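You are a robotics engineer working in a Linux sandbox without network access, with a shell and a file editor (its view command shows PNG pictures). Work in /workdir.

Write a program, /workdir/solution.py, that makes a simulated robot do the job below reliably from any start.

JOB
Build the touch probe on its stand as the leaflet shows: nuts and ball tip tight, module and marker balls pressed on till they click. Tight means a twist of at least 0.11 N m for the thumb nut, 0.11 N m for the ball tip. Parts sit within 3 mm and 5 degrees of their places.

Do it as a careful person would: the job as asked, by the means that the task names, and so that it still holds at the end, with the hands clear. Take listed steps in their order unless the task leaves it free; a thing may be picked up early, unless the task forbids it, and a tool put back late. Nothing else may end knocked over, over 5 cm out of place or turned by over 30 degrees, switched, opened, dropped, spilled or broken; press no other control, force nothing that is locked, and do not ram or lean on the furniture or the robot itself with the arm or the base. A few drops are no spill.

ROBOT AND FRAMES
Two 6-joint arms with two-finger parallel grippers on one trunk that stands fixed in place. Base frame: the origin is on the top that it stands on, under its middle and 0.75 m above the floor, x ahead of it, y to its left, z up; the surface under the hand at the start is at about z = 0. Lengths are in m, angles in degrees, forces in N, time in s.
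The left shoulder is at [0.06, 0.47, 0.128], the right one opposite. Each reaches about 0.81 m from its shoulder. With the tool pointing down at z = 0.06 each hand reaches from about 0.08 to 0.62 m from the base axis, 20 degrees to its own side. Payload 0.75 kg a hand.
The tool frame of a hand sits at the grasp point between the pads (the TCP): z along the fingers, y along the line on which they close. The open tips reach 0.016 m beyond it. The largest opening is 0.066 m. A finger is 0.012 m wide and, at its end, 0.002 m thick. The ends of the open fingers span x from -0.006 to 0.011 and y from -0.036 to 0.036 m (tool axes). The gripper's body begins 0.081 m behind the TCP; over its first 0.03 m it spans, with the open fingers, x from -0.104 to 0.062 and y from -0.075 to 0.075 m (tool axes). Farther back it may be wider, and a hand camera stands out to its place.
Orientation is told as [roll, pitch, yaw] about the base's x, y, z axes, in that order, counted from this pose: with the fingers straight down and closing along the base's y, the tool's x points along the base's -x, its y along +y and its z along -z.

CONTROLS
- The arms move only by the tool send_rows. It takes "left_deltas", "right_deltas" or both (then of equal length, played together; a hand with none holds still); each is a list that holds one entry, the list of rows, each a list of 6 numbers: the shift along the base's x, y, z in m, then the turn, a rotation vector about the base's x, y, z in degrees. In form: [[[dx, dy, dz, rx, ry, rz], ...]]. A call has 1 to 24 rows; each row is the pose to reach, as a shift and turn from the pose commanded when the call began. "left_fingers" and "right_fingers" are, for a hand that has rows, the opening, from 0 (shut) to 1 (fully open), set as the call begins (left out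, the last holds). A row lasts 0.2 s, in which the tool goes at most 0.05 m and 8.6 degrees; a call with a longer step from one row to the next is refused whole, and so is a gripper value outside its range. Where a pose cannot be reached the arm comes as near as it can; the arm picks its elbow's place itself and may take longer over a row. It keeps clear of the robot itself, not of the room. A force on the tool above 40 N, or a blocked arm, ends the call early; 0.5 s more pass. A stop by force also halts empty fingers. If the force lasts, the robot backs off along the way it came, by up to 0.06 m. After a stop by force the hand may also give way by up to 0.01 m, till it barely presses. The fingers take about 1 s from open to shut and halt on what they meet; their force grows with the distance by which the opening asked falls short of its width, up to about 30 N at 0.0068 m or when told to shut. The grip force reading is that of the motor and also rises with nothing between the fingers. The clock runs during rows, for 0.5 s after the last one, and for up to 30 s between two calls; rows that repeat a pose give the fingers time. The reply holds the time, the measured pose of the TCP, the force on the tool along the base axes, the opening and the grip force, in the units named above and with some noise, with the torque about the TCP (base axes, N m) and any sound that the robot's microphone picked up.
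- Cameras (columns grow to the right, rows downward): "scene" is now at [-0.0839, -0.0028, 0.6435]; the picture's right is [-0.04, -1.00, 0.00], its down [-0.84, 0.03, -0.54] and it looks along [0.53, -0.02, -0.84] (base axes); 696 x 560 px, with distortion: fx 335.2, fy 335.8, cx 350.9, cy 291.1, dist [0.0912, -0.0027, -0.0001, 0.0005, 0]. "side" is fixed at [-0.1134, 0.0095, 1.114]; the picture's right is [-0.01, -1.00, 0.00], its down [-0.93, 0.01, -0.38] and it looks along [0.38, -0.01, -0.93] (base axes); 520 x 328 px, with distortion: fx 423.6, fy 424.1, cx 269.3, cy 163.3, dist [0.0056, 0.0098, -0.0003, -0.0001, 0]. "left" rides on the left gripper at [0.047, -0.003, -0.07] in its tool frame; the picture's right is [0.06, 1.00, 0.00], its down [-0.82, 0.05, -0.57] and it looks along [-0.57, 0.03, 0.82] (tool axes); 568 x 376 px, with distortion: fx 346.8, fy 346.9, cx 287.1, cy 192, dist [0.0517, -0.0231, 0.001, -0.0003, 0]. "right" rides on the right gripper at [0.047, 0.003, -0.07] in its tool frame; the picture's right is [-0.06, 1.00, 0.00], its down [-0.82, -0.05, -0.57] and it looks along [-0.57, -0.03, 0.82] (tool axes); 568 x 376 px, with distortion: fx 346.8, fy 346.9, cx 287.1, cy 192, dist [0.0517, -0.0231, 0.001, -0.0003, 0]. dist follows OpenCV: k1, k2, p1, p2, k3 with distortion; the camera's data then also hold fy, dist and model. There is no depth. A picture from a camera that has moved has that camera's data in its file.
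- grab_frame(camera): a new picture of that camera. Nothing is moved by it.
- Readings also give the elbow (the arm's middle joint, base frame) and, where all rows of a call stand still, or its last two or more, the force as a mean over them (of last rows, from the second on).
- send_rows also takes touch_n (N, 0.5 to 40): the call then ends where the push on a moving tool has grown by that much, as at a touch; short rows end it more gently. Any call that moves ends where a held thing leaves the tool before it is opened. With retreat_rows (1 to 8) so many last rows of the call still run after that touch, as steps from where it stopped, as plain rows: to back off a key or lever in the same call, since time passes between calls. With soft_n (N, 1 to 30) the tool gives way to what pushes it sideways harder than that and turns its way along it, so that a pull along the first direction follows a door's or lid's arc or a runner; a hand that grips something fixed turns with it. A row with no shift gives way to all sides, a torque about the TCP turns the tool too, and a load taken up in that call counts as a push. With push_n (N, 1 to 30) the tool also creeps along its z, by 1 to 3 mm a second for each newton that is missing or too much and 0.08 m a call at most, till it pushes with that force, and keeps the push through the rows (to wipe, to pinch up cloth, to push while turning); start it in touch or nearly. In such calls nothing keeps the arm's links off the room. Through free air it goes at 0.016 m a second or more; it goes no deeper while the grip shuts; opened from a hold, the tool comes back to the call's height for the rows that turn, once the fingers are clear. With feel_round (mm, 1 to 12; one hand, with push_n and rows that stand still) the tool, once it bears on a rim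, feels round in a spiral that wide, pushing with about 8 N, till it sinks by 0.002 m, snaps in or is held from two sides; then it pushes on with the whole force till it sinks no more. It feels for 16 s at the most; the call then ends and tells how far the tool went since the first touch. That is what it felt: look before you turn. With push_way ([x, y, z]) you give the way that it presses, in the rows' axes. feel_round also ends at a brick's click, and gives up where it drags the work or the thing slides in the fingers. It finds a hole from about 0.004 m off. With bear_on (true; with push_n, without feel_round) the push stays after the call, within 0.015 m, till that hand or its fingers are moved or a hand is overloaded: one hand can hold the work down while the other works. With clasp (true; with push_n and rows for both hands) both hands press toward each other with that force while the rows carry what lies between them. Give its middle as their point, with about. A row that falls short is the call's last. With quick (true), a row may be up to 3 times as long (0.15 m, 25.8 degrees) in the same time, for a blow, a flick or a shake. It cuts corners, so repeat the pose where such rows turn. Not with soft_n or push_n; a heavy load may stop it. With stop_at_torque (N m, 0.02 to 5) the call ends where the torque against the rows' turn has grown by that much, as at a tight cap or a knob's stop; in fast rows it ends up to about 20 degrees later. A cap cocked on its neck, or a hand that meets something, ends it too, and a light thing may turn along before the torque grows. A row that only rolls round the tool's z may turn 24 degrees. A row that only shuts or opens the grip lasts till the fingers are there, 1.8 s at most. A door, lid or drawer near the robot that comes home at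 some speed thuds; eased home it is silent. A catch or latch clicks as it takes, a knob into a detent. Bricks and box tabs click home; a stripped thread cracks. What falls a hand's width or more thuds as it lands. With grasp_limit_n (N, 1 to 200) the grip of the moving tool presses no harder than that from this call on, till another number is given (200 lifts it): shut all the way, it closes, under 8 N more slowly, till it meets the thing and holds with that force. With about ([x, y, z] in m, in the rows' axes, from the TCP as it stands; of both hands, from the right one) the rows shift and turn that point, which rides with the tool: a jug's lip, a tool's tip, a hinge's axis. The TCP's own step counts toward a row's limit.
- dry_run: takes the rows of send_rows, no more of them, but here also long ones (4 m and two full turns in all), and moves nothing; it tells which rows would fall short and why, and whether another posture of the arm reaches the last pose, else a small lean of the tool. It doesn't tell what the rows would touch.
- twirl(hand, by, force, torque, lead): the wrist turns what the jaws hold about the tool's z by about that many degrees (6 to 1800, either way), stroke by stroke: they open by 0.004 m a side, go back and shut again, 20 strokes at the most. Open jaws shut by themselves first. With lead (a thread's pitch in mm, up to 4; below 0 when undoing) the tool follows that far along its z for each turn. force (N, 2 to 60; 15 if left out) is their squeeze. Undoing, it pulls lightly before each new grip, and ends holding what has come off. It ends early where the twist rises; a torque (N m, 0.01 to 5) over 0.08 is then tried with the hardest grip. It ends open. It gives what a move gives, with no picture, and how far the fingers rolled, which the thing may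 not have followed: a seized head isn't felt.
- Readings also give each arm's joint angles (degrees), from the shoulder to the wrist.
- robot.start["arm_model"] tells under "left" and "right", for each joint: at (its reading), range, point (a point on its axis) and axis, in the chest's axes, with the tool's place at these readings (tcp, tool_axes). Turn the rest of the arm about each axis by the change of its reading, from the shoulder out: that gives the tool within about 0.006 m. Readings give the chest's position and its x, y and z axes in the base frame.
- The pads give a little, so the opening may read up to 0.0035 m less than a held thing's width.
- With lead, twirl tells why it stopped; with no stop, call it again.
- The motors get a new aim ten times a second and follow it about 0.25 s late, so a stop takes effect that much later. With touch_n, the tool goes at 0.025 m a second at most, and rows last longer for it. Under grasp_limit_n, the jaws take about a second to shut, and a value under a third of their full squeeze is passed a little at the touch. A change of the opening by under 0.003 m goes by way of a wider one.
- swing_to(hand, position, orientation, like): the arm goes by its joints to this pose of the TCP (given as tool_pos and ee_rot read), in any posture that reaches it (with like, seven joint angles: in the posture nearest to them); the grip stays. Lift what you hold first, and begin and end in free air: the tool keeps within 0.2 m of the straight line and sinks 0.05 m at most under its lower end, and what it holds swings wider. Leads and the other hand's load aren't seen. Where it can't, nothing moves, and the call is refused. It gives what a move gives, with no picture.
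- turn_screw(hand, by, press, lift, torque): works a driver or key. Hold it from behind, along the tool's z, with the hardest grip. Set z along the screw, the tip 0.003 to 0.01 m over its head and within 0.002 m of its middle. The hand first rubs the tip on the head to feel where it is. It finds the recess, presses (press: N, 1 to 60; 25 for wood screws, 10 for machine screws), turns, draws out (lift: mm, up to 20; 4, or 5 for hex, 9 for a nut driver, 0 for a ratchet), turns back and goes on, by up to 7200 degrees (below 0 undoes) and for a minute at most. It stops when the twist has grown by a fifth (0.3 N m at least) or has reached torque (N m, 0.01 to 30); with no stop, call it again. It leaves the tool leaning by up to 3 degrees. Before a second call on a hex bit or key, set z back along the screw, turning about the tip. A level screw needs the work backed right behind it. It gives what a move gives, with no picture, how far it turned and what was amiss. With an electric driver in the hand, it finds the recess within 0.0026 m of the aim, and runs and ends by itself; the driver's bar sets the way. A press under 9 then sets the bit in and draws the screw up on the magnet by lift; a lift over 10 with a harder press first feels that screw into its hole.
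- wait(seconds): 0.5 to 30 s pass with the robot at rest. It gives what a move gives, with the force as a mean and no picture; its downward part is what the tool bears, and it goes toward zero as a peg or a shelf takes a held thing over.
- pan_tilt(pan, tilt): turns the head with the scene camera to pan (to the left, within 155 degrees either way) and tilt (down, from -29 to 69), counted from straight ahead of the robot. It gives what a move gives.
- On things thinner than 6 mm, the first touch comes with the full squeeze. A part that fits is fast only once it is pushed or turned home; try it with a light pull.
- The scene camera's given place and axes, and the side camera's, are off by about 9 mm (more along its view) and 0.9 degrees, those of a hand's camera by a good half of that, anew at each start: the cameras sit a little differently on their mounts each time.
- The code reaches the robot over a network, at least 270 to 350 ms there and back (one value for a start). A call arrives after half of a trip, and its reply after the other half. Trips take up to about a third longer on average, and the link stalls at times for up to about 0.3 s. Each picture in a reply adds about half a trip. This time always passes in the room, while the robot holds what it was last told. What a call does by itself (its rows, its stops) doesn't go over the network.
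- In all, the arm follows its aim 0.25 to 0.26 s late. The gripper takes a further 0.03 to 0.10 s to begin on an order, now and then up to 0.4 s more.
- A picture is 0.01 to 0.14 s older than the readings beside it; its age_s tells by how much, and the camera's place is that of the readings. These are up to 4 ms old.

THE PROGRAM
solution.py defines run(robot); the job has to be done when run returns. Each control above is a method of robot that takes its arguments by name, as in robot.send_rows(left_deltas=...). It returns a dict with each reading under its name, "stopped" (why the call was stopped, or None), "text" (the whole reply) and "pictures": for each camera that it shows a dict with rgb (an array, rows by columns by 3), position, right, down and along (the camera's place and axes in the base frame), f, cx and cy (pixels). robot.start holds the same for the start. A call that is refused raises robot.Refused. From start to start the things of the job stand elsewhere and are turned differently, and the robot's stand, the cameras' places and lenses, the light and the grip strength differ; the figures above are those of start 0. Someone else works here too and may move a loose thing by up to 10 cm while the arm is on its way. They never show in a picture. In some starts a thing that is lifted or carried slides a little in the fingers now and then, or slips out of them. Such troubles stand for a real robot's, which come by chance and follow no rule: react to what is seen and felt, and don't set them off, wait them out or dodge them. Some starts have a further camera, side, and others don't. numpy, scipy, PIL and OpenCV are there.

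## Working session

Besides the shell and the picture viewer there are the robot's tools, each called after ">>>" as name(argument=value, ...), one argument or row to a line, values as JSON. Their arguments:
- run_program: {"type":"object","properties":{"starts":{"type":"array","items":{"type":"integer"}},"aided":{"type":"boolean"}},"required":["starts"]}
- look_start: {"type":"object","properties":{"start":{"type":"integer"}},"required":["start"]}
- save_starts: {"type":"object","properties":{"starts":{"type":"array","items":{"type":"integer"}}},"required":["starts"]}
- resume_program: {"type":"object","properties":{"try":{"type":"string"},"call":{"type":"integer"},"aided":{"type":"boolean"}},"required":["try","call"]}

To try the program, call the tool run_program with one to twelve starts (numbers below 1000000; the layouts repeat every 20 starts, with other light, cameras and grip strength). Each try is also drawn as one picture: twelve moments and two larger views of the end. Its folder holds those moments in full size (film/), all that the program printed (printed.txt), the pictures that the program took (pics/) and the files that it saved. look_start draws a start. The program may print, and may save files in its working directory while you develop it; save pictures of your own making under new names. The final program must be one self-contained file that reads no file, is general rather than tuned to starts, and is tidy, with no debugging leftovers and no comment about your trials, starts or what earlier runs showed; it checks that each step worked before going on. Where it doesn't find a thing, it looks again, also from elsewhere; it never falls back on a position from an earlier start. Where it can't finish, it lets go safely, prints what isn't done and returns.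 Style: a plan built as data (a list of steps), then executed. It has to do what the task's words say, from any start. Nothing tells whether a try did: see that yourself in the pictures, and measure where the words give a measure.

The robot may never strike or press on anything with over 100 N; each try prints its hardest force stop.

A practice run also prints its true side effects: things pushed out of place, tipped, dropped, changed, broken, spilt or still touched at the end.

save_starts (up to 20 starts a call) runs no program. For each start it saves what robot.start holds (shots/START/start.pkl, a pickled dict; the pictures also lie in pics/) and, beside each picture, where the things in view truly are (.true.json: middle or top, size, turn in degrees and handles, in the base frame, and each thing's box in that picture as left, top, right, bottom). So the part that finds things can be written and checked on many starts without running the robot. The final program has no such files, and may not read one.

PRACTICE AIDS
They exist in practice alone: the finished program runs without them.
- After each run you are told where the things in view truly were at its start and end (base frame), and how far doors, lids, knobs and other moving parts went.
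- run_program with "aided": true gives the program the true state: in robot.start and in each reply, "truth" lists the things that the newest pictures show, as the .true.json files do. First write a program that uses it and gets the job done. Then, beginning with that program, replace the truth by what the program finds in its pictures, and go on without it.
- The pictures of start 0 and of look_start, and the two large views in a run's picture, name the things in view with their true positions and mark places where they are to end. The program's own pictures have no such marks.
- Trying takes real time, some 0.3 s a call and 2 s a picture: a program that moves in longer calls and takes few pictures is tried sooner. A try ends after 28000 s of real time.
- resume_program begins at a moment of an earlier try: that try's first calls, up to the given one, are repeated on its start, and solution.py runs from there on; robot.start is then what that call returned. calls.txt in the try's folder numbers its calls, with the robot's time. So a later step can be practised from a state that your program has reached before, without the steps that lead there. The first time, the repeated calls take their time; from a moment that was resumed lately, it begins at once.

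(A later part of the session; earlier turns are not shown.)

```bash
cd /workdir && ls && wc -l src/*.py
```

```text
build.py
dev
pics
runs
shots
solution.py
src
start0
tmp
   120 src/a_geom.py
   170 src/b_solids.py
   113 src/c_parts.py
   201 src/d_vision.py
   268 src/e_arm.py
   163 src/f_world.py
   102 src/g_calibrate.py
   225 src/h_survey.py
   124 src/i_inspect.py
   150 src/j_grasp.py
   210 src/k_place.py
    58 src/l_screw.py
    65 src/m_turn.py
   141 src/n_plan.py
  2110 total
```

```bash
cd /workdir && cat src/k_place.py
```

```text
from j_grasp import *

# ---------------------------------------------------------------- putting in place

SEEN = 0.4  # the share of a thing's edges that has to fit
CLEARANCE = 22.0  # the height over its entry from which a part is lined up


@dataclass(eq=False)
class Seat:
    kind: Kind
    host: Kind  # the part that bears it
    pose: np.ndarray  # its place in the host's frame
    entry: float  # the height over that place at which it begins to go in
    rest: float = 0  # the height at which it comes to rest before it is fastened
    press: float = 0  # for a catch, the force up to which it is pressed
    stroke: float = 0  # for a thread, the angle by which the hand has room to turn it at a time

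    @property
    def lowest(self):
        """The height at which the hand lets go of the part."""
        return 0 if self.press else self.rest


def carrying(arm, goal, height):
    """The tool pose that has the held part at a height over a goal."""
    return shift(z=height) @ goal @ inv(arm.grip)


def sight_load(arm, picture):
    """Measures how the part sits in the hand; tells whether it showed."""
    def outline(pose):
        return picture.trace(Thing(kind, pose)).weights.sum() + 3

    def fit(slip):
        slid, doubt = about(pad, axes @ slip) @ expected, np.diag(play ** 2 + np.abs(slip) * 0.7)
        motion, _, share = picture.fit([Thing(kind, slid)], axes @ doubt @ axes.T, reach=9, pivot=pad)
        evidence = 0.15 + (share - 0.15) * min(outline(motion @ slid) / outline(expected), 1.1)
        return evidence - 0.04 * np.clip(norm(slip / play) - 1.5, 0, 28) ** 0.5, motion @ slid

    kind, expected, fits = arm.load.kind, load_pose(arm), []
    pad, axes, play = moved(arm.pose, PAD), np.kron(np.eye(2), arm.pose[:3, :3]), np.r_[1.2, 0.4, 1.4, kind.play]
    slight = 1.8 * play * np.r_[[np.zeros(6)], np.eye(6), -np.eye(6)]
    gross = [np.r_[-drop * arm.pose[2, :3], lean * Y] for drop in (0, 5, 9, 15, 22) for lean in range(-40, 41, 10)]
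    for slips in (slight, gross):
        fits += map(fit, slips)
        arm.load.score, pose = max(fits, key=lambda found: found[0])
        if arm.load.score > SURE + 0.12:
            break
    if arm.load.score > LIKELY:
        arm.grip = inv(arm.pose) @ pose
    load_pose(arm)
    return arm.load.score > LIKELY


def sight_assembly(world, picture, seat, others=()):
    """Moves the stand with all that is on it, and then a seat's host, to where the picture has them."""
    def fit(start, slack, reach):
        guesses, doubt = [Thing(one.kind, start @ one.pose) for one in things], doubts([slack, slack, 0.7], 0.1, slack / 2)
        change, _, fitting = picture.fit(guesses, doubt, others, reach, moved(start, pivot))
        return fitting, change @ start

    pivot, stand, host = world.place(seat, seat.entry)[:3, 3], world.stand, world.host(seat)
    things = [part for part in world.assembly if part not in others]
    fits = [fit(np.eye(4), slack, reach) for slack, reach in ((1, 5), (3, 14), (6, 28))]
    if max(share for share, _ in fits) < SURE + 0.05:
        turns = [stand.pose @ spun(2, yaw) for yaw in range(-30, 31, 4)]
        fits += [fit(guess.pose @ inv(stand.pose), 3, 12)
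                 for guess in matches(STAND, turns, [picture], 0.35 * norm(picture.eye - pivot), others=others)[:4]]
    stand.score, motion = next(one for one in fits if one[0] > max(share for share, _ in fits) - 0.06)
    if stand.score < SEEN:
        return False
    for thing in things:
        thing.pose = motion @ thing.pose
    if host is not stand:
        play, _, share = picture.fit([host], doubts([0.4, 0.4, 0.02], 0.6 if host.kind is PLATE else 0.02, 0.8),
                                     [*things, *others], 6, host.pose[:3, 3])
        host.pose = play @ host.pose if share > LIKELY else host.pose
    level = about(pivot, np.r_[moved(motion, pivot) - pivot, rotvec(motion) * Z])
    for thing in things:
        thing.pose = level @ inv(motion) @ thing.pose
    return True


def in_place(world, part, seat):
    """Whether a part is in its seat, or on the thread that leads there."""
    home = Thing(part.kind, world.place(seat))
    askew = min(norm(rotvec(inv(home.pose @ turned) @ part.pose)) for turned in symmetries(part.kind))
    offset = part.middle - home.middle
    return norm(offset[:2]) < 2.5 and offset[2] < seat.lowest + 2.2 and askew < 13


def sight_seated(world, arm, part, seat):
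    """Looks at a part from the side; tells whether it is in its place."""
    pose = close_view(world, arm, part, arm.yaw, -10 if part.kind.bulky else -20)
    picture = arm.look() if pose is None else world.look_from(arm, pose)
    sight_assembly(world, picture, seat, [part])
    fits = []
    for height in np.arange(0, min(seat.entry, 12) + 1.5, 1.5):
        guess = Thing(part.kind, world.place(seat, height))
        motion, _, share = picture.fit([guess], doubts([0.2, 0.2, 1], 0.5, 1),
                                       [other for other in world.assembly if other is not part], reach=5)
        fits.append((share, motion @ guess.pose))
    part.score, part.pose = max(fits, key=lambda fit: fit[0])
    return part.score > SEEN and in_place(world, part, seat)


def steady_tilts(kind):
    return [lean for lean in (0, 12, 22, 30, 50) if lean <= kind.steady]


def free_places(world, arm, part, tilts):
    """Poses, each with a cost, in which to set a part down on a level spot with room round it.

    A part that is laid on its side had best point at the arm.
    """
    shape, others = part.kind.shape, [thing for thing in world.parts + world.fixtures if thing is not part]
    spots = np.array(list(itertools.product(range(160, 410, 20), range(-380, 381, 20), [0]))) + world.whim(10) * Y
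    bother = norm(spots - part.middle) / 300
    bother += (shape.size + 60 - np.min([other.distance(spots + 12 * Z) for other in others], 0)).clip(0) / 8
    for user in (arm, world.nearest_arm(world.stand.middle)):
        bother += ((np.abs(norm(spots - user.linkage.shoulder) - 390) - 50).clip(0) / 45) ** 2
    for board in world.boards:
        inside = np.abs(moved(inv(board.pose), spots)[:, :2]).max(1) - BOARD.shape.corners[:, 0].max()
        bother += 10 * (np.abs(inside) < shape.radius + 15)
    return [(bother[i] + (lean if lean < 60 else angle_between(pose[:3, 2], arm.linkage.shoulder - spots[i]) / 2) / 6, pose)
            for i in np.argsort(bother)[[0, 6]] for lean in tilts
            for pose in resting_poses(world, part.kind, spots[i], [lean], 30)[::1 + 4 * part.kind.bulky]]


def set_down(world, arm, goal):
    """Sets the held part down on the table."""
    world.travel(arm, carrying(arm, goal, 50))
    arm.land(carrying(arm, goal, 35))
    if sight_load(arm, arm.look()) and awkwardness(world, arm, carrying(arm, goal, 0), arm.opening, arm.load) < 30:
        arm.land(carrying(arm, goal, 5))
    sink(arm, goal, -4, stride=6)
    let_go(arm, arm.opening + 16)


def put_aside(world, arm):
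    """Sets the held part down wherever there is room, upright if that can be done."""
    goals = [(cost + tilt(goal) / 15, goal) for cost, goal in free_places(world, arm, arm.load, (0, 12, 30, 50, 90))]
    set_down(world, arm, best_put(world, arm.load, Grasp(0, arm.grip, arm.opening, arm), goals, HOVER).goal)


def look_past(world, arm, seat):
    """Sights the assembly from beside it, as the held part hides it from above."""
    def outlook(offset):
        shown = [picture.trace(Thing(part.kind, shift(*-offset) @ part.pose), [arm.load]).weights.sum()
                 for part in (world.stand, world.host(seat))]
        return shown[0] * shown[1] / (20 + awkwardness(world, arm, shift(*offset) @ start, arm.opening, arm.load, 0))

    picture, start = arm.look(), arm.pose
    load_pose(arm)
    offsets = [distance * way for distance in (60, 90, 120) for way in heading(np.arange(0, 360, 30))]
    world.travel(arm, shift(*max(offsets, key=outlook)) @ start)
    picture = arm.look()
    load_pose(arm)
    seen = sight_assembly(world, picture, seat, [arm.load])
    world.travel(arm, shift(z=10) @ start)
    return seen


def line_up(world, arm, seat, turned):
    """Holds the part over its place and measures where both are; tells whether it can go in from there."""
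    def over(height):
        return carrying(arm, world.place(seat) @ turned, height)

    part = arm.load
    if part.kind.bulky:
        arm.land(over(seat.entry + CLEARANCE + 10))
        if not look_past(world, arm, seat):
            return False
        arm.land(over(seat.entry + CLEARANCE + 10))
    arm.land(over(seat.entry + CLEARANCE))
    picture = arm.look()
    if not (sight_load(arm, picture) and (part.kind.bulky or sight_assembly(world, picture, seat, [part]))):
        return False
    if awkwardness(world, arm, over(seat.lowest + 1.5), arm.opening, part, seat.entry - seat.lowest) > 20:
        return False
    arm.land(over(seat.entry + 7))
    return True


def click_home(arm, force):
    """Presses the held part down ever harder, up to a force; tells whether it clicked."""
    for _ in range(8):
        if arm.clicked or arm.push > force:
            break
        arm.press(arm.grip[:3, 3], 3.5)
    arm.relax()
    return arm.clicked


def insert(world, arm, seat, turned):
    """Lowers the held part into its place, in some tries; tells whether it went in."""
    world.travel(arm, carrying(arm, world.place(seat) @ turned, seat.entry + CLEARANCE + 12 + 10 * seat.kind.bulky))
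    inside = max(seat.entry - 4, (seat.entry + seat.rest) / 2 + 1)
    for attempt in range(9):
        if (attempt % 3 == 0 or seat.press) and not line_up(world, arm, seat, turned):
            return False
        goal = shift(*(0.6 * heading(137.5 * attempt) * max(attempt - 1, 0) ** 0.5)) @ world.place(seat) @ turned
        arm.land(carrying(arm, goal, seat.entry - 4), free=False)
        if sink(arm, goal, inside - 2) < inside + 1.5 * bool(seat.press):
            sink(arm, goal, seat.rest - 3)
            if not seat.press or click_home(arm, seat.press):
                world.latched.add(seat)
                return True
    return False
```

```bash
cd /workdir && cat src/e_arm.py src/n_plan.py
```

```text
from d_vision import *

# ---------------------------------------------------------------- arms
# Joint angles are counted from the arm stretched level along the base's x axis: waist, shoulder,
# elbow, forearm roll, wrist pitch and wrist roll.

JOINT_LOW = np.array([-165, -175, 21, -165, 14, -165])
JOINT_HIGH = np.array([165, -12, 150, 165, 121, 165])
STICTION = np.array([0.09, 0.75, 0.2, 0.12, 0.1, 0.1])  # how far a moving joint trails its command
SAG = np.array([0, -0.8, -0.4, 0, 0, 0])  # how far the command has to lead a joint for the arm's weight
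STIFFNESS = np.array([43, 265, 227, 78, 37, 10.4])  # newton metres to the radian
LIFTING, SWING = np.array([0, -2, 0, 0, 0, 0]), np.array([0.5, 0, -0.6, 0.6, 0.9, 0.6])
LANDING_LAG = -np.sign(LIFTING + SWING) * STICTION
ROLL = np.eye(6)[5]
WIDEST = 66.0
FINGER_TIP = 15.5
TOUCH, BLOCKED = 5.5, 16  # forces, in newtons, that tell of a touch and of something in the way
ROW_UNITS = np.array([0.001, 0.001, 0.001, 1, 1, 1])


class Mishap(Exception):
    """A move was stopped, or the hand lost what it held."""


class Linkage:
    """The kinematics of one arm."""

    def __init__(self, start, side):
        model = start["arm_model"][side]
        points = 1000 * (np.array(model["point"] + [model["tcp"]]) + start["chest position"])[[1, 3, 5, 7]]
        self.shoulder = points[0]
        self.upper, self.fore, self.hand = np.linalg.norm(np.diff(points, axis=0), axis=1)

    def frames(self, q):
        elbow = shift(*self.shoulder) @ spun(2, q[0]) @ spun(1, q[1]) @ shift(self.upper)
        wrist = elbow @ spun(1, q[2]) @ shift(self.fore)
        tool = wrist @ spun(0, q[3]) @ spun(1, q[4]) @ spun(0, q[5]) @ shift(self.hand) @ spun(1, 90)
        return elbow, wrist, tool

    def tool(self, q):
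        return self.frames(q)[2]

    def solve(self, pose):
        """The joint angles for a tool pose, with the elbow up; they may lie outside the joints' range."""
        reach = pose[:3, 3] - self.hand * pose[:3, 2] - self.shoulder
        bend = np.arccos(np.clip((reach @ reach - self.upper ** 2 - self.fore ** 2)
                                 / (2 * self.upper * self.fore), -1, 1))
        rise = (np.arctan2(reach[2], np.hypot(*reach[:2]))
                + np.arctan2(self.fore * np.sin(bend), self.upper + self.fore * np.cos(bend)))
        rest = spun(1, (rise - bend) / RAD) @ spun(2, -bearing(reach)) @ pose @ spun(1, -90)
        return np.array([bearing(reach) * RAD, -rise, bend, np.arctan2(rest[1, 0], -rest[2, 0]),
                         np.arccos(np.clip(rest[0, 0], -1, 1)), np.arctan2(rest[0, 1], rest[0, 2])]) / RAD

    def leeway(self, q, opening):
        """About how many degrees the joints are from the end of their range, or the hand from the robot's body."""
        spare = np.minimum(q - JOINT_LOW, JOINT_HIGH - q).min()
        if spare < 0:
            return spare
        balls = hand_balls(round(opening))
        centres = moved(self.tool(q), balls[:, :3])
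        from_base = outside(norm((centres - self.shoulder)[:, :2]) - 110, np.abs(centres[:, 2] - 70))
        from_mast = norm(centres[:, :2]) - 30
        return min(spare, (np.minimum(from_base, from_mast) - balls[:, 3] - 12).min() / 3)


@lru_cache(maxsize=None)
def hand_balls(opening):
    """Balls (centre and radius, in the tool's frame) that fill the hand."""
    finger = []
    for depth, count in ((1.2, 4), (4, 4), (8, 4), (13, 4), (19, 3), (27, 3), (37, 3), (50, 3), (68, 2)):
        radius, inner = 0.9 + 0.175 * min(depth, 58), opening / 2 + 0.1 * min(depth, 50)
        back, front = -1.5 - 0.365 * min(depth, 58), 8.4 + 0.28 * min(depth, 58)
        for size, number in [(radius, count)] + [(2.5, 2)] * (radius > 3):
            finger += [[x, inner + size, FINGER_TIP - depth, size] for x in np.linspace(back + size, front - size, number)]
    rail = [[x, y, -97, 16] for x in (-7, 7) for y in range(-60, 61, 20)]
    rail += [[x, y, -87, 6] for x in (-15, 15) for y in (-69, 69)]
    camera = [[49, 0, -74, 19], [63, -14, -66, 9], [63, 14, -66, 9], [35, 0, -92, 10]]
    bracket = [[-50, 0, -120, 20], [-84, -9, -114, 22], [-84, 9, -114, 22]]
    wrist = [[0, 0, z, 34] for z in (-130, -165, -200)]
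    return np.r_[finger, np.array(finger) * [1, -1, 1, 1], rail, camera, bracket, wrist]


class Arm:
    """One arm with its hand camera. Poses are true ones: the readings as corrected by calibration."""

    def __init__(self, robot, side):
        self.robot, self.side = robot, side
        self.linkage = Linkage(robot.start, side)
        self.clicked = False  # whether a catch was heard to take, and not to come loose since
        self.read(robot.start)
        self.sag, self.landings = SAG, 0
        self.aim, self.astray = self.q + SAG, True  # the commanded joint angles, and whether the robot's differ
        self.given_mount = inv(self.linkage.tool(self.q)) @ Picture(robot.start["pictures"][side]).pose
        self.set_errors(np.zeros(18))
        self.load, self.grip = None, None
        self.casts = []

    def set_errors(self, errors):
        """Takes the errors of the joints' zeros, of the camera's mount and of the shoulder's place."""
        self.offsets = errors[:6]
        self.mount = self.given_mount @ nudge(errors[6:12])
        self.footing = about(self.linkage.shoulder, errors[12:])

    def tool(self, q):
        return self.footing @ self.linkage.tool(q + self.offsets)

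    def solve(self, pose):
        return self.linkage.solve(inv(self.footing) @ pose) - self.offsets

    def nearest(self, pose):
        """Joint angles within their range that come near to a pose."""
        q = self.solve(pose)
        return np.clip(q + max(JOINT_LOW[2] - q[2], 0) * np.array([0, -0.5, 1, 0, -0.5, 0]), JOINT_LOW, JOINT_HIGH)

    @property
    def pose(self):
        return self.tool(self.q)

    @property
    def holding(self):
        return self.load is not None and self.opening > 3

    @property
    def push(self):
        """The force with which the hand bears down."""
        return self.force[2]

    @property
    def yaw(self):
        """The way in which the hand camera looks."""
        return bearing(-self.pose[:3, 0])

    def balls(self, q, opening):
        """Balls that fill the hand and the forearm at these joint angles."""
        elbow, wrist, tool = (self.footing @ link for link in self.linkage.frames(q + self.offsets))
        hand = hand_balls(round(opening))
        forearm = np.c_[np.linspace(elbow[:3, 3], wrist[:3, 3], 6)[2:-1], np.full(3, 38)]
        return np.r_[np.c_[moved(tool, hand[:, :3]), hand[:, 3]], forearm]

    def read(self, reply):
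        pose = shift(*(1000 * np.array(reply[self.side + "_tool_pos"])))
        pose[:3, :3] = Rotation.from_euler("xyz", reply[self.side + "_ee_rot"], degrees=True).as_matrix()
        self.q = self.linkage.solve(pose @ DOWN)
        self.opening = 1000 * reply[self.side + "_opening"]
        self.force = np.array(reply[self.side + "_ft_force"])
        sound = str(reply.get("heard"))
        self.clicked = "pop" not in sound and (self.clicked or "snap" in sound or "click" in sound)
        self.reply = reply
        if reply.get("stopped") or "out of reach" in reply["text"]:
            self.aim, self.astray = self.q + SAG, True

    def renew_aim(self):
        """Tells the robot the commanded pose, from which it counts the rows."""
        pose, self.astray = self.linkage.tool(self.aim), False
        angles = Rotation.from_matrix((pose @ inv(DOWN))[:3, :3]).as_euler("xyz", degrees=True)
        try:
            self.read(self.robot.swing_to(hand=self.side, position=(pose[:3, 3] / 1000).tolist(),
                                          orientation=angles.tolist(), like=self.reply[self.side + "_joint angles"]))
        except self.robot.Refused:
            self.astray = True

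    def send(self, aims, opening=None, **options):
        """Plays a list of commanded joint angles as rows; tells whether they ran without the stop asked for."""
        fingers = {} if opening is None else {self.side + "_fingers": float(np.clip(opening / WIDEST, 0, 1))}
        while len(aims):
            if self.astray:
                self.renew_aim()
            aims = [row for start, end in zip([self.aim, *aims], aims) for row in self.rows_between(start, end)]
            start, batch, aims = self.linkage.tool(self.aim), aims[:24], aims[24:]
            rows = [(step_between(start, self.linkage.tool(aim)) * ROW_UNITS).tolist() for aim in batch]
            reply = self.robot.send_rows(**{self.side + "_deltas": [rows]}, **fingers, **options)
            stopped, self.aim = reply["stopped"], batch[-1]
            self.read(reply)
            if (self.load and not self.holding) or (stopped and not options):
                raise Mishap
            if stopped:
                return False
        return True

    def rows_between(self, start, end):
        """Splits a step into ones that a row may take."""
        if np.allclose(start[:5], end[:5]):
            count = 1 + int(abs(end[5] - start[5]) / 23)
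        else:
            step = step_between(self.linkage.tool(start), self.linkage.tool(end))
            count = 1 + int(max(norm(step[:3]) / 45, max(norm(step[3:]), np.abs(end - start).max() / 2) / 8.2))
        stops = np.linspace(start, end, 1 + count)
        return [end] if count == 1 else [row for pair in zip(stops, stops[1:]) for row in self.rows_between(*pair)]

    def paced(self, way, pace):
        """Rows along a way through joint angles, with a gentle start and end."""
        fine = np.concatenate([np.linspace(a, b, 12) for a, b in zip(way, way[1:])])
        poses = [self.linkage.tool(q) for q in fine]
        steps = np.array([step_between(a, b) for a, b in zip(poses, poses[1:])])
        length = np.r_[0, np.cumsum(np.maximum(norm(steps[:, :3]) / pace, norm(steps[:, 3:]) / 8) + 1e-9)]
        speeds = np.full(1, 0.25)
        while speeds.sum() < length[-1]:
            count = np.arange(len(speeds) + 1)
            speeds = np.minimum(np.minimum(0.4 * (count + 1), 0.3 * (count[::-1] + 0.7)), 1)
        marks = np.cumsum(speeds) * length[-1] / speeds.sum()
        return list(np.array([np.interp(marks, length, joint) for joint in fine.T]).T)

    def move(self, way, opening=None, pace=45.0):
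        """Goes by way of the given joint angles, with commands that allow for the joints' friction."""
        change = way[-1] - (self.q if len(way) == 1 else way[-2])
        lead = self.sag + np.where(np.abs(change) > 0.03, np.sign(change) * STICTION, 0)
        self.landings = 0
        self.send(self.paced([self.aim] + [q + lead for q in way], pace), opening)

    def back_off(self, offset, opening=None):
        """Goes a short way in a straight line."""
        shares = np.linspace(0, 1, 2 + int(norm(offset) / 14))
        self.move([self.nearest(shift(*(share * offset)) @ self.pose) for share in shares], opening, 12)

    def advance(self, pose):
        """Goes to a pose along the fingers' direction, in stages that tell how far the joints lag."""
        for back in (90, 55, 28, 0):
            wanted = self.nearest(pose @ shift(z=-back))
            self.move([wanted], pace=12)
            self.sag = self.sag + 0.7 * (wanted - self.q).clip(-1, 1)

    def land(self, pose, opening=None, free=True):
        """Swings up and comes straight down to a pose; returns by how much the fingertips miss it.

        The joints then always arrive from the same side, so they lag much as they did the last time.
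        Where the way may not be free, only the miss to the side tells of that lag.
        """
        rows = [self.nearest(shift(z=16 * share) @ pose) + share * LIFTING + self.sag + LANDING_LAG
                for share in (1, 0.7, 0.45, 0.27, 0.14, 0.06, 0)]
        self.send(rows[:1] * (1 if self.push < TOUCH - 1 else 4) + [rows[0] + SWING] * 2 + rows, opening)
        miss = moved(self.pose, FINGER_TIP * Z) - moved(pose, FINGER_TIP * Z)
        self.landings += 1
        if self.astray or (free and norm(self.force) > BLOCKED):
            raise Mishap
        if free:
            self.sag = self.sag + max(self.landings ** -0.7, 0.4) * (self.nearest(pose) - self.q)
        else:
            self.sag = self.sag + 0.35 * (self.solve(shift(*-miss[:2].clip(-2, 2)) @ self.pose) - self.q)
        self.sag = self.sag.clip(SAG - 1.8, SAG + 1.8)
        return miss

    def lower(self, depth):
        """Goes on straight down."""
        way = [self.aim + self.solve(shift(z=-down) @ self.pose) - self.q for down in np.linspace(0, depth, 4)]
        self.send(self.paced(way, 5))

    def press(self, spot, force):
        """Presses down by so many newtons more with a spot of the tool."""
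        heights = np.array([moved(self.tool(self.q + joint), spot)[2] for joint in 0.01 * np.eye(6)])
        levers = (heights - moved(self.pose, spot)[2]) / (0.01 * RAD) / 1000
        self.send(np.linspace(self.aim, self.aim - force * levers / STIFFNESS / RAD, 4)[1:])

    def relax(self):
        """Takes the strain out of the arm."""
        self.send(np.linspace(self.aim, self.q + self.sag, 4)[1:])

    def set_fingers(self, opening, **options):
        self.send([self.aim] * 2, opening, **options)

    def look(self):
        picture = Picture(self.robot.grab_frame(camera=self.side)["pictures"][self.side])
        picture.arm, picture.q = self, self.linkage.solve(picture.pose @ inv(self.given_mount))
        self.q = picture.q
        picture.pose = self.pose @ self.mount
        picture.cover_fingers(self.pose, self.opening)
        self.casts = (self.casts + [picture.cast])[:15]
        picture.cast = np.median(self.casts, 0)
        return picture
from m_turn import *

# ---------------------------------------------------------------- the plan

Step = namedtuple("Step", "task action arguments attempts", defaults=[(), 3])


def bring(world, part, seat):
    """Takes a loose part to its seat; tells whether it is seen there."""
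    goals, lift = [(0, world.place(seat, seat.lowest))], seat.entry - seat.lowest + CLEARANCE + 8
    ways = grips(part.kind, range(-20, 21, 10))
    grasp = plan_grasp(world, world.arms, part, ways, goals, lift)
    arm = grasp.arm if grasp.cost < HOPELESS else world.nearest_arm(part.middle + world.whim(60) * Y)
    yaw = bearing(-(part.pose @ inv(grasp.grip))[:3, 0] if arm is grasp.arm else part.middle - arm.linkage.shoulder)
    if not inspect(world, arm, part, yaw):
        return False
    if in_place(world, part, seat) and (seat in world.latched or not seat.press):
        return True
    world.latched.discard(seat)
    grasp = plan_grasp(world, [arm], part, ways, goals, lift)
    if grasp.cost > min(13 + 2 * part.tries, 24):
        make_handy(world, part)
        return False
    if not (pick_up(world, part, grasp) and insert(world, arm, seat, inv(goals[0][1]) @ grasp.goal)):
        return False
    let_go(arm, grasp.width + 8)
    if sight_seated(world, arm, part, seat):
        return True
    world.fallen.add(part.kind)
    return False


def find_assembly(world, seat):
    """Looks for the stand from farther off while its place is in doubt; tells whether that is known."""
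    for _ in range(3):
        if world.stand.score < SEEN:
            arm = world.nearest_arm(world.stand.middle + world.whim(100) * Y)
            yaw = bearing(world.stand.middle - arm.linkage.shoulder) + world.whim(70)
            for picture in world.look_at(arm, world.stand.middle, 300, yaw, 10):
                sight_assembly(world, picture, seat)
    return world.stand.score >= SEEN


def build_in(world, seat):
    """Puts a part in its seat, and runs it down if it has a thread."""
    world.seat = seat
    find_assembly(world, seat)
    if world.lacking(seat.kind):
        search(world, seat.kind)
        return False
    part = max((part for part in world.loose if part.kind is seat.kind),
               key=lambda part: part.score - 0.1 * part.tries + (norm((part.middle - world.stand.middle)[:2]) < 60))
    part.tries += 1
    if part.tries > (6 if part.score < SURE else 12):
        world.lose(part)
        world.phantoms.append(part)
        return False
    if not bring(world, part, seat):
        return False
    if seat.stroke:
        height = (part.pose - world.place(seat))[2, 3]
        down, _ = screw(world, part, seat, seat.rest if height > seat.rest - 2 else height, SNUG)
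        if not down:
            return False
    part.pose, part.seat = world.place(seat), seat
    return True


def tighten(world, seat):
    part = next(part for part in world.parts if part.seat is seat)
    done = find_assembly(world, seat) and all(screw(world, part, seat, SNUG, -2))
    part.pose = world.place(seat)
    return done


def fitting(verb, seat):
    return Step(f"{verb} {seat.kind.name}", build_in, [seat], 24)


def tightening(seat):
    return Step(f"tighten {seat.kind.name}", tighten, [seat], 5)


NUTS = [Seat(NUT, STAND, shift(*stud[:2], 74), entry=10.2, rest=6.5, stroke=60) for stud in STUDS]
BALL_TIP = Seat(TIP, STAR, shift(z=8), entry=11, rest=4.4, stroke=100)
CLEAR_HANDS = Step("take the hands clear", World.clear_hands)
PLAN = [
    Step("find the stand", find_stand),
    Step("calibrate the arms", calibrate),
    fitting("press in", Seat(MODULE, STAND, shift(z=30.3), entry=5.7, rest=3.3, press=23)),
    fitting("put on", Seat(RING, STAND, shift(z=36), entry=48)),
    *[fitting("put in", Seat(CELL, RING, shift(*pocket[:2], 7), entry=5)) for pocket in POCKETS],
    fitting("put on", Seat(PLATE, STAND, shift(z=57), entry=27)),
    *[fitting("put on", Seat(BUSH, STAND, shift(*stud[:2], 64), entry=20)) for stud in STUDS],
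    *[fitting("screw on", nut) for nut in NUTS],
    *[tightening(nut) for nut in NUTS],
    fitting("put on", Seat(STEM, PLATE, shift(z=19), entry=63)),
    fitting("put on", Seat(STAR, STEM, shift(z=55) @ spun(2, 60), entry=8)),
    fitting("screw on", BALL_TIP),
    tightening(BALL_TIP),
    *[fitting("press on", Seat(MARKER, STAR, shift(*pin[:2], 8), entry=6, rest=1, press=11)) for pin in PINS],
    CLEAR_HANDS,
]


def free_hands(world):
    """Puts down what a hand still holds after a mishap, and notes what it has lost."""
    for arm in world.arms:
        if arm.load:
            world.fallen.add(arm.load.kind)
            load_pose(arm)
        if arm.holding:
            tops = [other.top for other in world.assembly if norm((other.middle - arm.load.middle)[:2]) < 60]
            arm.back_off((20 + max([arm.load.bottom] + tops) - arm.load.bottom) * Z)
            put_aside(world, arm)
        elif arm.load:
            world.lose(arm.load)
            let_go(arm, 30)
        elif norm(arm.force) > BLOCKED or world.gaps(arm.balls(arm.q, arm.opening)).min() < 6:
            let_go(arm, arm.opening + 8)


def execute(world, step):
    """Tries a step till it is seen to have worked; tells whether it has."""
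    for _ in range(step.attempts):
        with suppress(Mishap, world.robot.Refused):
            free_hands(world)
            if step.action(world, *step.arguments):
                return True
        if world.stand:
            world.stand.score = 0  # what went wrong may have moved it
    return False


def run(robot):
    world = World(robot)
    undone = list(itertools.dropwhile(lambda step: execute(world, step), PLAN))
    if undone and execute(world, CLEAR_HANDS):
        undone.remove(CLEAR_HANDS)
    for step in undone:
        print("not done:", step.task)
```

```bash
cd /workdir && cat src/f_world.py src/g_calibrate.py
```

```text
from e_arm import *

# ---------------------------------------------------------------- the workplace

WORK_DEPTH, TABLE_DEPTH = 215, 350  # the room behind the stand's middle, before and between the obstacles
MAST = Kind("mast", Shape([Cone(DARK, 58, 0, 25), Cone(DARK, 25, 25, 700)]))
ARM_BASE = Kind("arm base", Shape([Cone(DARK, 107, 0, 82), Cone(DARK, 75, 82, 150)]))
CAMERA, LINE_OF_SIGHT = np.array([47, 0, -70]), np.array([-0.53, 0, 0.848])  # in the tool's frame


def view_pose(point, yaw, lean, spot):
    """The tool pose that has a point at a spot of its frame. A lean above zero makes the camera look steeper."""
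    return shift(*point) @ spun(2, yaw) @ spun(1, lean) @ DOWN @ shift(*-np.asarray(spot, float))


class World:
    """What stands where, and how to move among it."""

    def __init__(self, robot):
        self.robot = robot
        self.arms = [Arm(robot, side) for side in ("left", "right")]
        self.fixtures = [Thing(MAST, np.eye(4))] + [Thing(ARM_BASE, shift(*arm.linkage.shoulder[:2]))
                                                    for arm in self.arms]
        self.stand, self.parts, self.boards, self.obstacles = None, [], [], []
        self.seat = None  # the one that is being filled
        self.phantoms = []  # things that weren't there on a closer look
        self.fallen = set()  # the kinds of which a part has been out of the hand where it wasn't meant to be
        self.latched = set()  # the seats in which a part has clicked
        self.leads = []  # places round which to look for missing parts
        self.tried = []  # the tool poses in which a hand has gone for a part
        self.busy = set(self.arms)
        self.chance = np.random.default_rng(0)

    @property
    def assembly(self):
        return [part for part in self.parts if part.seat or part is self.stand]

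    @property
    def loose(self):
        return [part for part in self.parts if part not in self.assembly]

    def lacking(self, kind):
        return KIT[kind] - sum(part.kind is kind for part in self.parts)

    def lose(self, part):
        self.parts.remove(part)
        self.leads.append(part.middle)

    def host(self, seat):
        return next(part for part in self.assembly if part.kind is seat.host)

    def place(self, seat, height=0.0):
        return shift(z=height) @ self.host(seat).pose @ seat.pose

    def perches(self, kind, point, within):
        """The poses in which a part may rest in the seat being filled and on its entry, if that is near a point."""
        heights = (self.seat.rest, self.seat.entry) if self.seat and self.seat.kind is kind else ()
        poses = [self.place(self.seat, height) for height in heights]
        return [pose for pose in poses if norm((pose[:3, 3] - point)[:2]) < within]

    def whim(self, size):
        """A random amount, so that a thing tried again isn't tried in just the same way."""
        return self.chance.uniform(-size, size)

    def nearest_arm(self, point):
        return min(self.arms, key=lambda arm: norm(point - arm.linkage.shoulder))

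    def floor(self, point):
        """The height of the table, board or level of the stand at a point."""
        column = point * [1, 1, 0] + np.arange(0, 65, 0.5)[:, None] * Z
        return max([0] + [column[thing.distance(column) < 0.2, 2].max(initial=0) for thing in self.boards + self.assembly
                          if max(norm((point - thing.middle)[:2]), 40) < thing.kind.shape.radius])

    def hovering(self, thing):
        """How far a thing seems to be above the floor beneath it."""
        feet = [min(moved(thing.pose, solid.corners), key=Z.dot) for solid in thing.kind.shape.solids]
        return min(foot[2] - self.floor(foot) for foot in feet)

    def gaps(self, balls, ignore=()):
        """The gap between a set of balls and each thing, the table first. Obstacles get a wider berth."""
        gaps = [(balls[:, 2] - balls[:, 3]).min()]
        for thing in self.fixtures + self.obstacles + self.boards + self.parts:
            near = balls[norm(balls[:, :3] - thing.middle) - balls[:, 3] < thing.kind.shape.size + 40]
            gap = (thing.distance(near[:, :3]) - near[:, 3]).min() if len(near) and thing not in ignore else np.inf
            gaps.append(0.6 * gap - 4 if thing in self.obstacles else gap)
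        return np.array(gaps)

    def overreach(self, balls):
        """How far the balls that are low enough to meet something reach beyond the room that is known."""
        low = balls[balls[:, 2] - balls[:, 3] < 270]
        if self.stand is None or not len(low):
            return 0.0
        known = TABLE_DEPTH if len(self.obstacles) == len(OBSTACLES) else WORK_DEPTH
        return max((low[:, 0] + low[:, 3]).max() - self.stand.pose[0, 3] - known, 0.0)

    def swept(self, arm, way, opening):
        """The balls of the hand and of its load all along a way."""
        stops = [way[0]] + [q for a, b in zip(way, way[1:])
                            for q in np.linspace(a, b, 2 + int(np.abs(b - a) @ [0.6, 0.6, 0.4, 0.3, 0.3, 0.1]))[1:]]
        balls = [arm.balls(q, opening) for q in stops]
        if arm.load:
            corners = moved(arm.grip, arm.load.kind.shape.corners[::3])
            balls += [np.c_[moved(arm.tool(q), corners), np.zeros(len(corners))] for q in stops]
        return np.concatenate(balls)

    def travel(self, arm, pose, opening=None):
        """Takes the tool to a pose by the lowest way that is clear, after parking the other arm."""
        self.clear_hands(arm)
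        self.busy = {arm}
        self.fly(arm, pose, opening)

    def clear_hands(self, but=None):
        """Parks the arms."""
        for arm in self.arms:
            if arm in self.busy and arm is not but:
                x, y, _ = arm.linkage.shoulder
                self.fly(arm, shift(x + 190, y, 260) @ DOWN)
                self.busy.remove(arm)
        return True

    def fly(self, arm, pose, opening=None):
        ends = [arm.q, arm.nearest(pose)]
        widest, ignore = max(arm.opening, opening or 0), [arm.load]
        at_ends = np.concatenate([self.swept(arm, [q], widest) for q in ends])
        wanted = np.minimum(self.gaps(at_ends, ignore) - 2, 18)
        heights = [arm.linkage.frames(q)[1][2, 3] for q in ends]
        for height in [0, *np.arange(min(heights) + 40, 480, 40), 480]:
            rise, fall = ([arm.nearest(shift(z=z) @ arm.tool(q))
                           for z in np.linspace(0, max(height - start, 0), 4)[1:] if z > 0]
                          for q, start in zip(ends, heights))
            way = [*rise, *fall[::-1], ends[1]]
            balls = self.swept(arm, [arm.q] + way, widest)
            if all(self.gaps(balls, ignore) >= wanted) and self.overreach(balls) <= self.overreach(at_ends) + 8:
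                break
        arm.move(way, opening)

    def viewpoint(self, arm, point, distance, yaw, lean, suits=None):
        """The reachable view of a point that is nearest to the wished one, or None.

        If it can be, the camera is in a place that suits.
        """
        options = sorted(itertools.product(range(-180, 180, 20), range(-50, 31, 10), (0, 30, 60)),
                         key=lambda option: abs(option[0]) + 2.5 * abs(option[1] - lean) + 2.5 * option[2])
        for turned, leaned, farther in options:
            pose = view_pose(point, yaw + turned, leaned, CAMERA + (distance + farther) * LINE_OF_SIGHT)
            q = arm.solve(pose)
            if arm.linkage.leeway(q, WIDEST) > 4 and (not suits or suits(moved(pose, CAMERA))):
                balls = arm.balls(q, WIDEST)
                if self.gaps(balls).min() > 14 and not self.overreach(balls):
                    return pose
        return self.viewpoint(arm, point, distance, yaw, lean) if suits else None

    def look_with_head(self):
        return Picture(self.robot.grab_frame(camera="scene")["pictures"]["scene"])

    def look_from(self, arm, pose):
        self.travel(arm, pose, WIDEST)
        return arm.look()

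    def look_at(self, arm, point, distance, yaw, lean):
        """A list that holds a picture of a point, or nothing if the arm has no view of it."""
        pose = self.viewpoint(arm, point, distance, yaw, lean)
        return [] if pose is None else [self.look_from(arm, pose)]
from f_world import *

# ---------------------------------------------------------------- calibration
# The arms' readings are off by some degrees, so each arm learns its errors from views of the stand.

LIKELY_ERRORS = np.repeat([2.0, 2.0, 4.0, 0.6, 1.5, 0.3], 3)
STAND_VIEWS = (  # distance, yaw from the arm's own direction, lean
    (330, 0, 0), (250, 0, 20), (230, 60, 0), (210, 130, 10), (230, 0, -20), (200, -60, 0), (230, -130, 10), (190, 0, 10))
FINGER_EDGES = np.array([[[6.7, 0.19, 15.9], [-0.2, -0.11, 14.9]], [[8.6, 2.31, 12.9], [14.67, 16.0, -17.65]],
                         [[-2.2, -0.02, 13.2], [-14.8, 3.52, -21.2]]])


def find_stand(world):
    """Finds the stand with the head camera, which is turned elsewhere if it doesn't show it."""
    world.clear_hands()
    for head in (None, (0, 55), (25, 50), (-25, 50)):
        if head:
            world.robot.pan_tilt(pan=head[0], tilt=head[1])
        picture = world.look_with_head()
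        guesses = itertools.product((200, 330, 460), (-195, -65, 65, 195), range(-40, 50, 10))
        best = matches(STAND, [shift(x, y) @ spun(2, yaw) for x, y, yaw in guesses], [picture], 70)[0]
        best = matches(STAND, [best.pose], [picture], 15)[0]
        if best.score > 0.4:
            world.stand = Thing(STAND, best.pose)
            world.parts = [world.stand]
            return True
    return False


def sight_stand(picture, stand, slack):
    """The stand's pose as a picture has it, searched within the slack, and the share of its edges that fits."""
    along, rolls = picture.pose[:3, 2], np.linspace(-1, 1, 7) * slack / 8
    poses = [about(stand.middle, np.r_[depth * along, roll * along]) @ stand.pose
             for roll in rolls for depth in (-slack / 4, 0, slack / 4)]
    fits = []
    for guess in matches(STAND, poses, [picture], slack)[:3]:
        for reach in (8, 4):
            motion, _, share = picture.fit([guess], doubts(15, 5), reach=reach)
            guess.pose = motion @ guess.pose
        fits.append(guess.pose)
    turned = [Thing(STAND, pose @ spun(2, yaw)) for pose in fits for yaw in range(0, 360, 90)]
    fits = [(picture.fit([thing], doubts(5, 2), reach=2.5), thing) for thing in turned]
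    (motion, _, share), thing = max(fits, key=lambda fit: fit[0][2])
    return motion @ thing.pose, share


def sight_fingers(arm, pictures):
    """The camera's mount as the fingers' edges tell it, from the mean of some pictures."""
    mean = copy(pictures[0])
    mean.smooth, mean.pose = np.mean([picture.smooth for picture in pictures], 0), arm.mount
    mean.clear = np.ones_like(mean.clear)
    edges = [line_points(*((edge + arm.opening / 2 * Y) * [1, side, 1])) for edge in FINGER_EDGES for side in (-1, 1)]
    fingers = Thing(Kind("fingers", Shape([Ball(DARK, 0.1, 0)], edges)), np.eye(4))
    motion, _, share = mean.fit([fingers], doubts(3, 0.15), reach=14, pivot=mean.eye)
    return inv(motion) @ arm.mount if share > 0.6 else None


def adjust(world, sightings, mounts):
    """Sets the arms' errors and the stand's pose so that they agree with all that was seen."""
    first = world.stand.pose

    def misses(values):
        world.stand.pose = shift(*values[:2]) @ first @ spun(2, values[2])
        for arm, errors in zip(world.arms, values[3:].reshape(2, -1)):
            arm.set_errors(errors * LIKELY_ERRORS)
        lifted = shift(z=50)
        seen = [step_between(world.stand.pose @ lifted, arm.tool(q) @ arm.mount @ pose @ lifted)
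                for arm, q, pose in sightings]
        seen += [step_between(inv(mount), inv(arm.mount)) * [3, 3, 3, 1, 1, 1] for arm, mount in mounts.items()]
        return np.r_[(np.array(seen) / np.repeat([0.3, 0.12], 3)).ravel(), values[3:]]

    rough = least_squares(misses, np.zeros(39), max_nfev=8).x
    return misses(least_squares(misses, rough, loss="soft_l1", f_scale=1.5, max_nfev=12).x)


def calibrate(world):
    """Learns each arm's errors; tells whether both arms saw the stand well enough."""
    sightings, mounts = [], {}
    for arm in world.arms:
        pictures, count = [], 0
        for distance, yaw, lean in STAND_VIEWS:
            target = world.stand.pose[:3, 3] + 30 * Z
            yaw += bearing(target - arm.linkage.shoulder)
            pose = world.viewpoint(arm, target, distance if count else 330, yaw, lean)
            if pose is None:
                continue
            pictures.append(world.look_from(arm, pose))
            seen, share = sight_stand(pictures[-1], world.stand, (70, 30, 30, 16)[min(count, 3)])
            quarter = 90 * round(rotvec(inv(world.stand.pose) @ seen)[2] / 90)
            if not sightings:
                world.stand.pose, quarter = world.stand.pose @ spun(2, quarter), 0
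            if share > 0.5 and not quarter:
                count += 1
                sightings.append((arm, arm.q, inv(pictures[-1].pose) @ seen))
                adjust(world, sightings, mounts)
        mount = sight_fingers(arm, pictures)
        if mount is not None:
            mounts[arm] = mount
        if count < 4:
            return False
    adjust(world, sightings, mounts)
    return True
```

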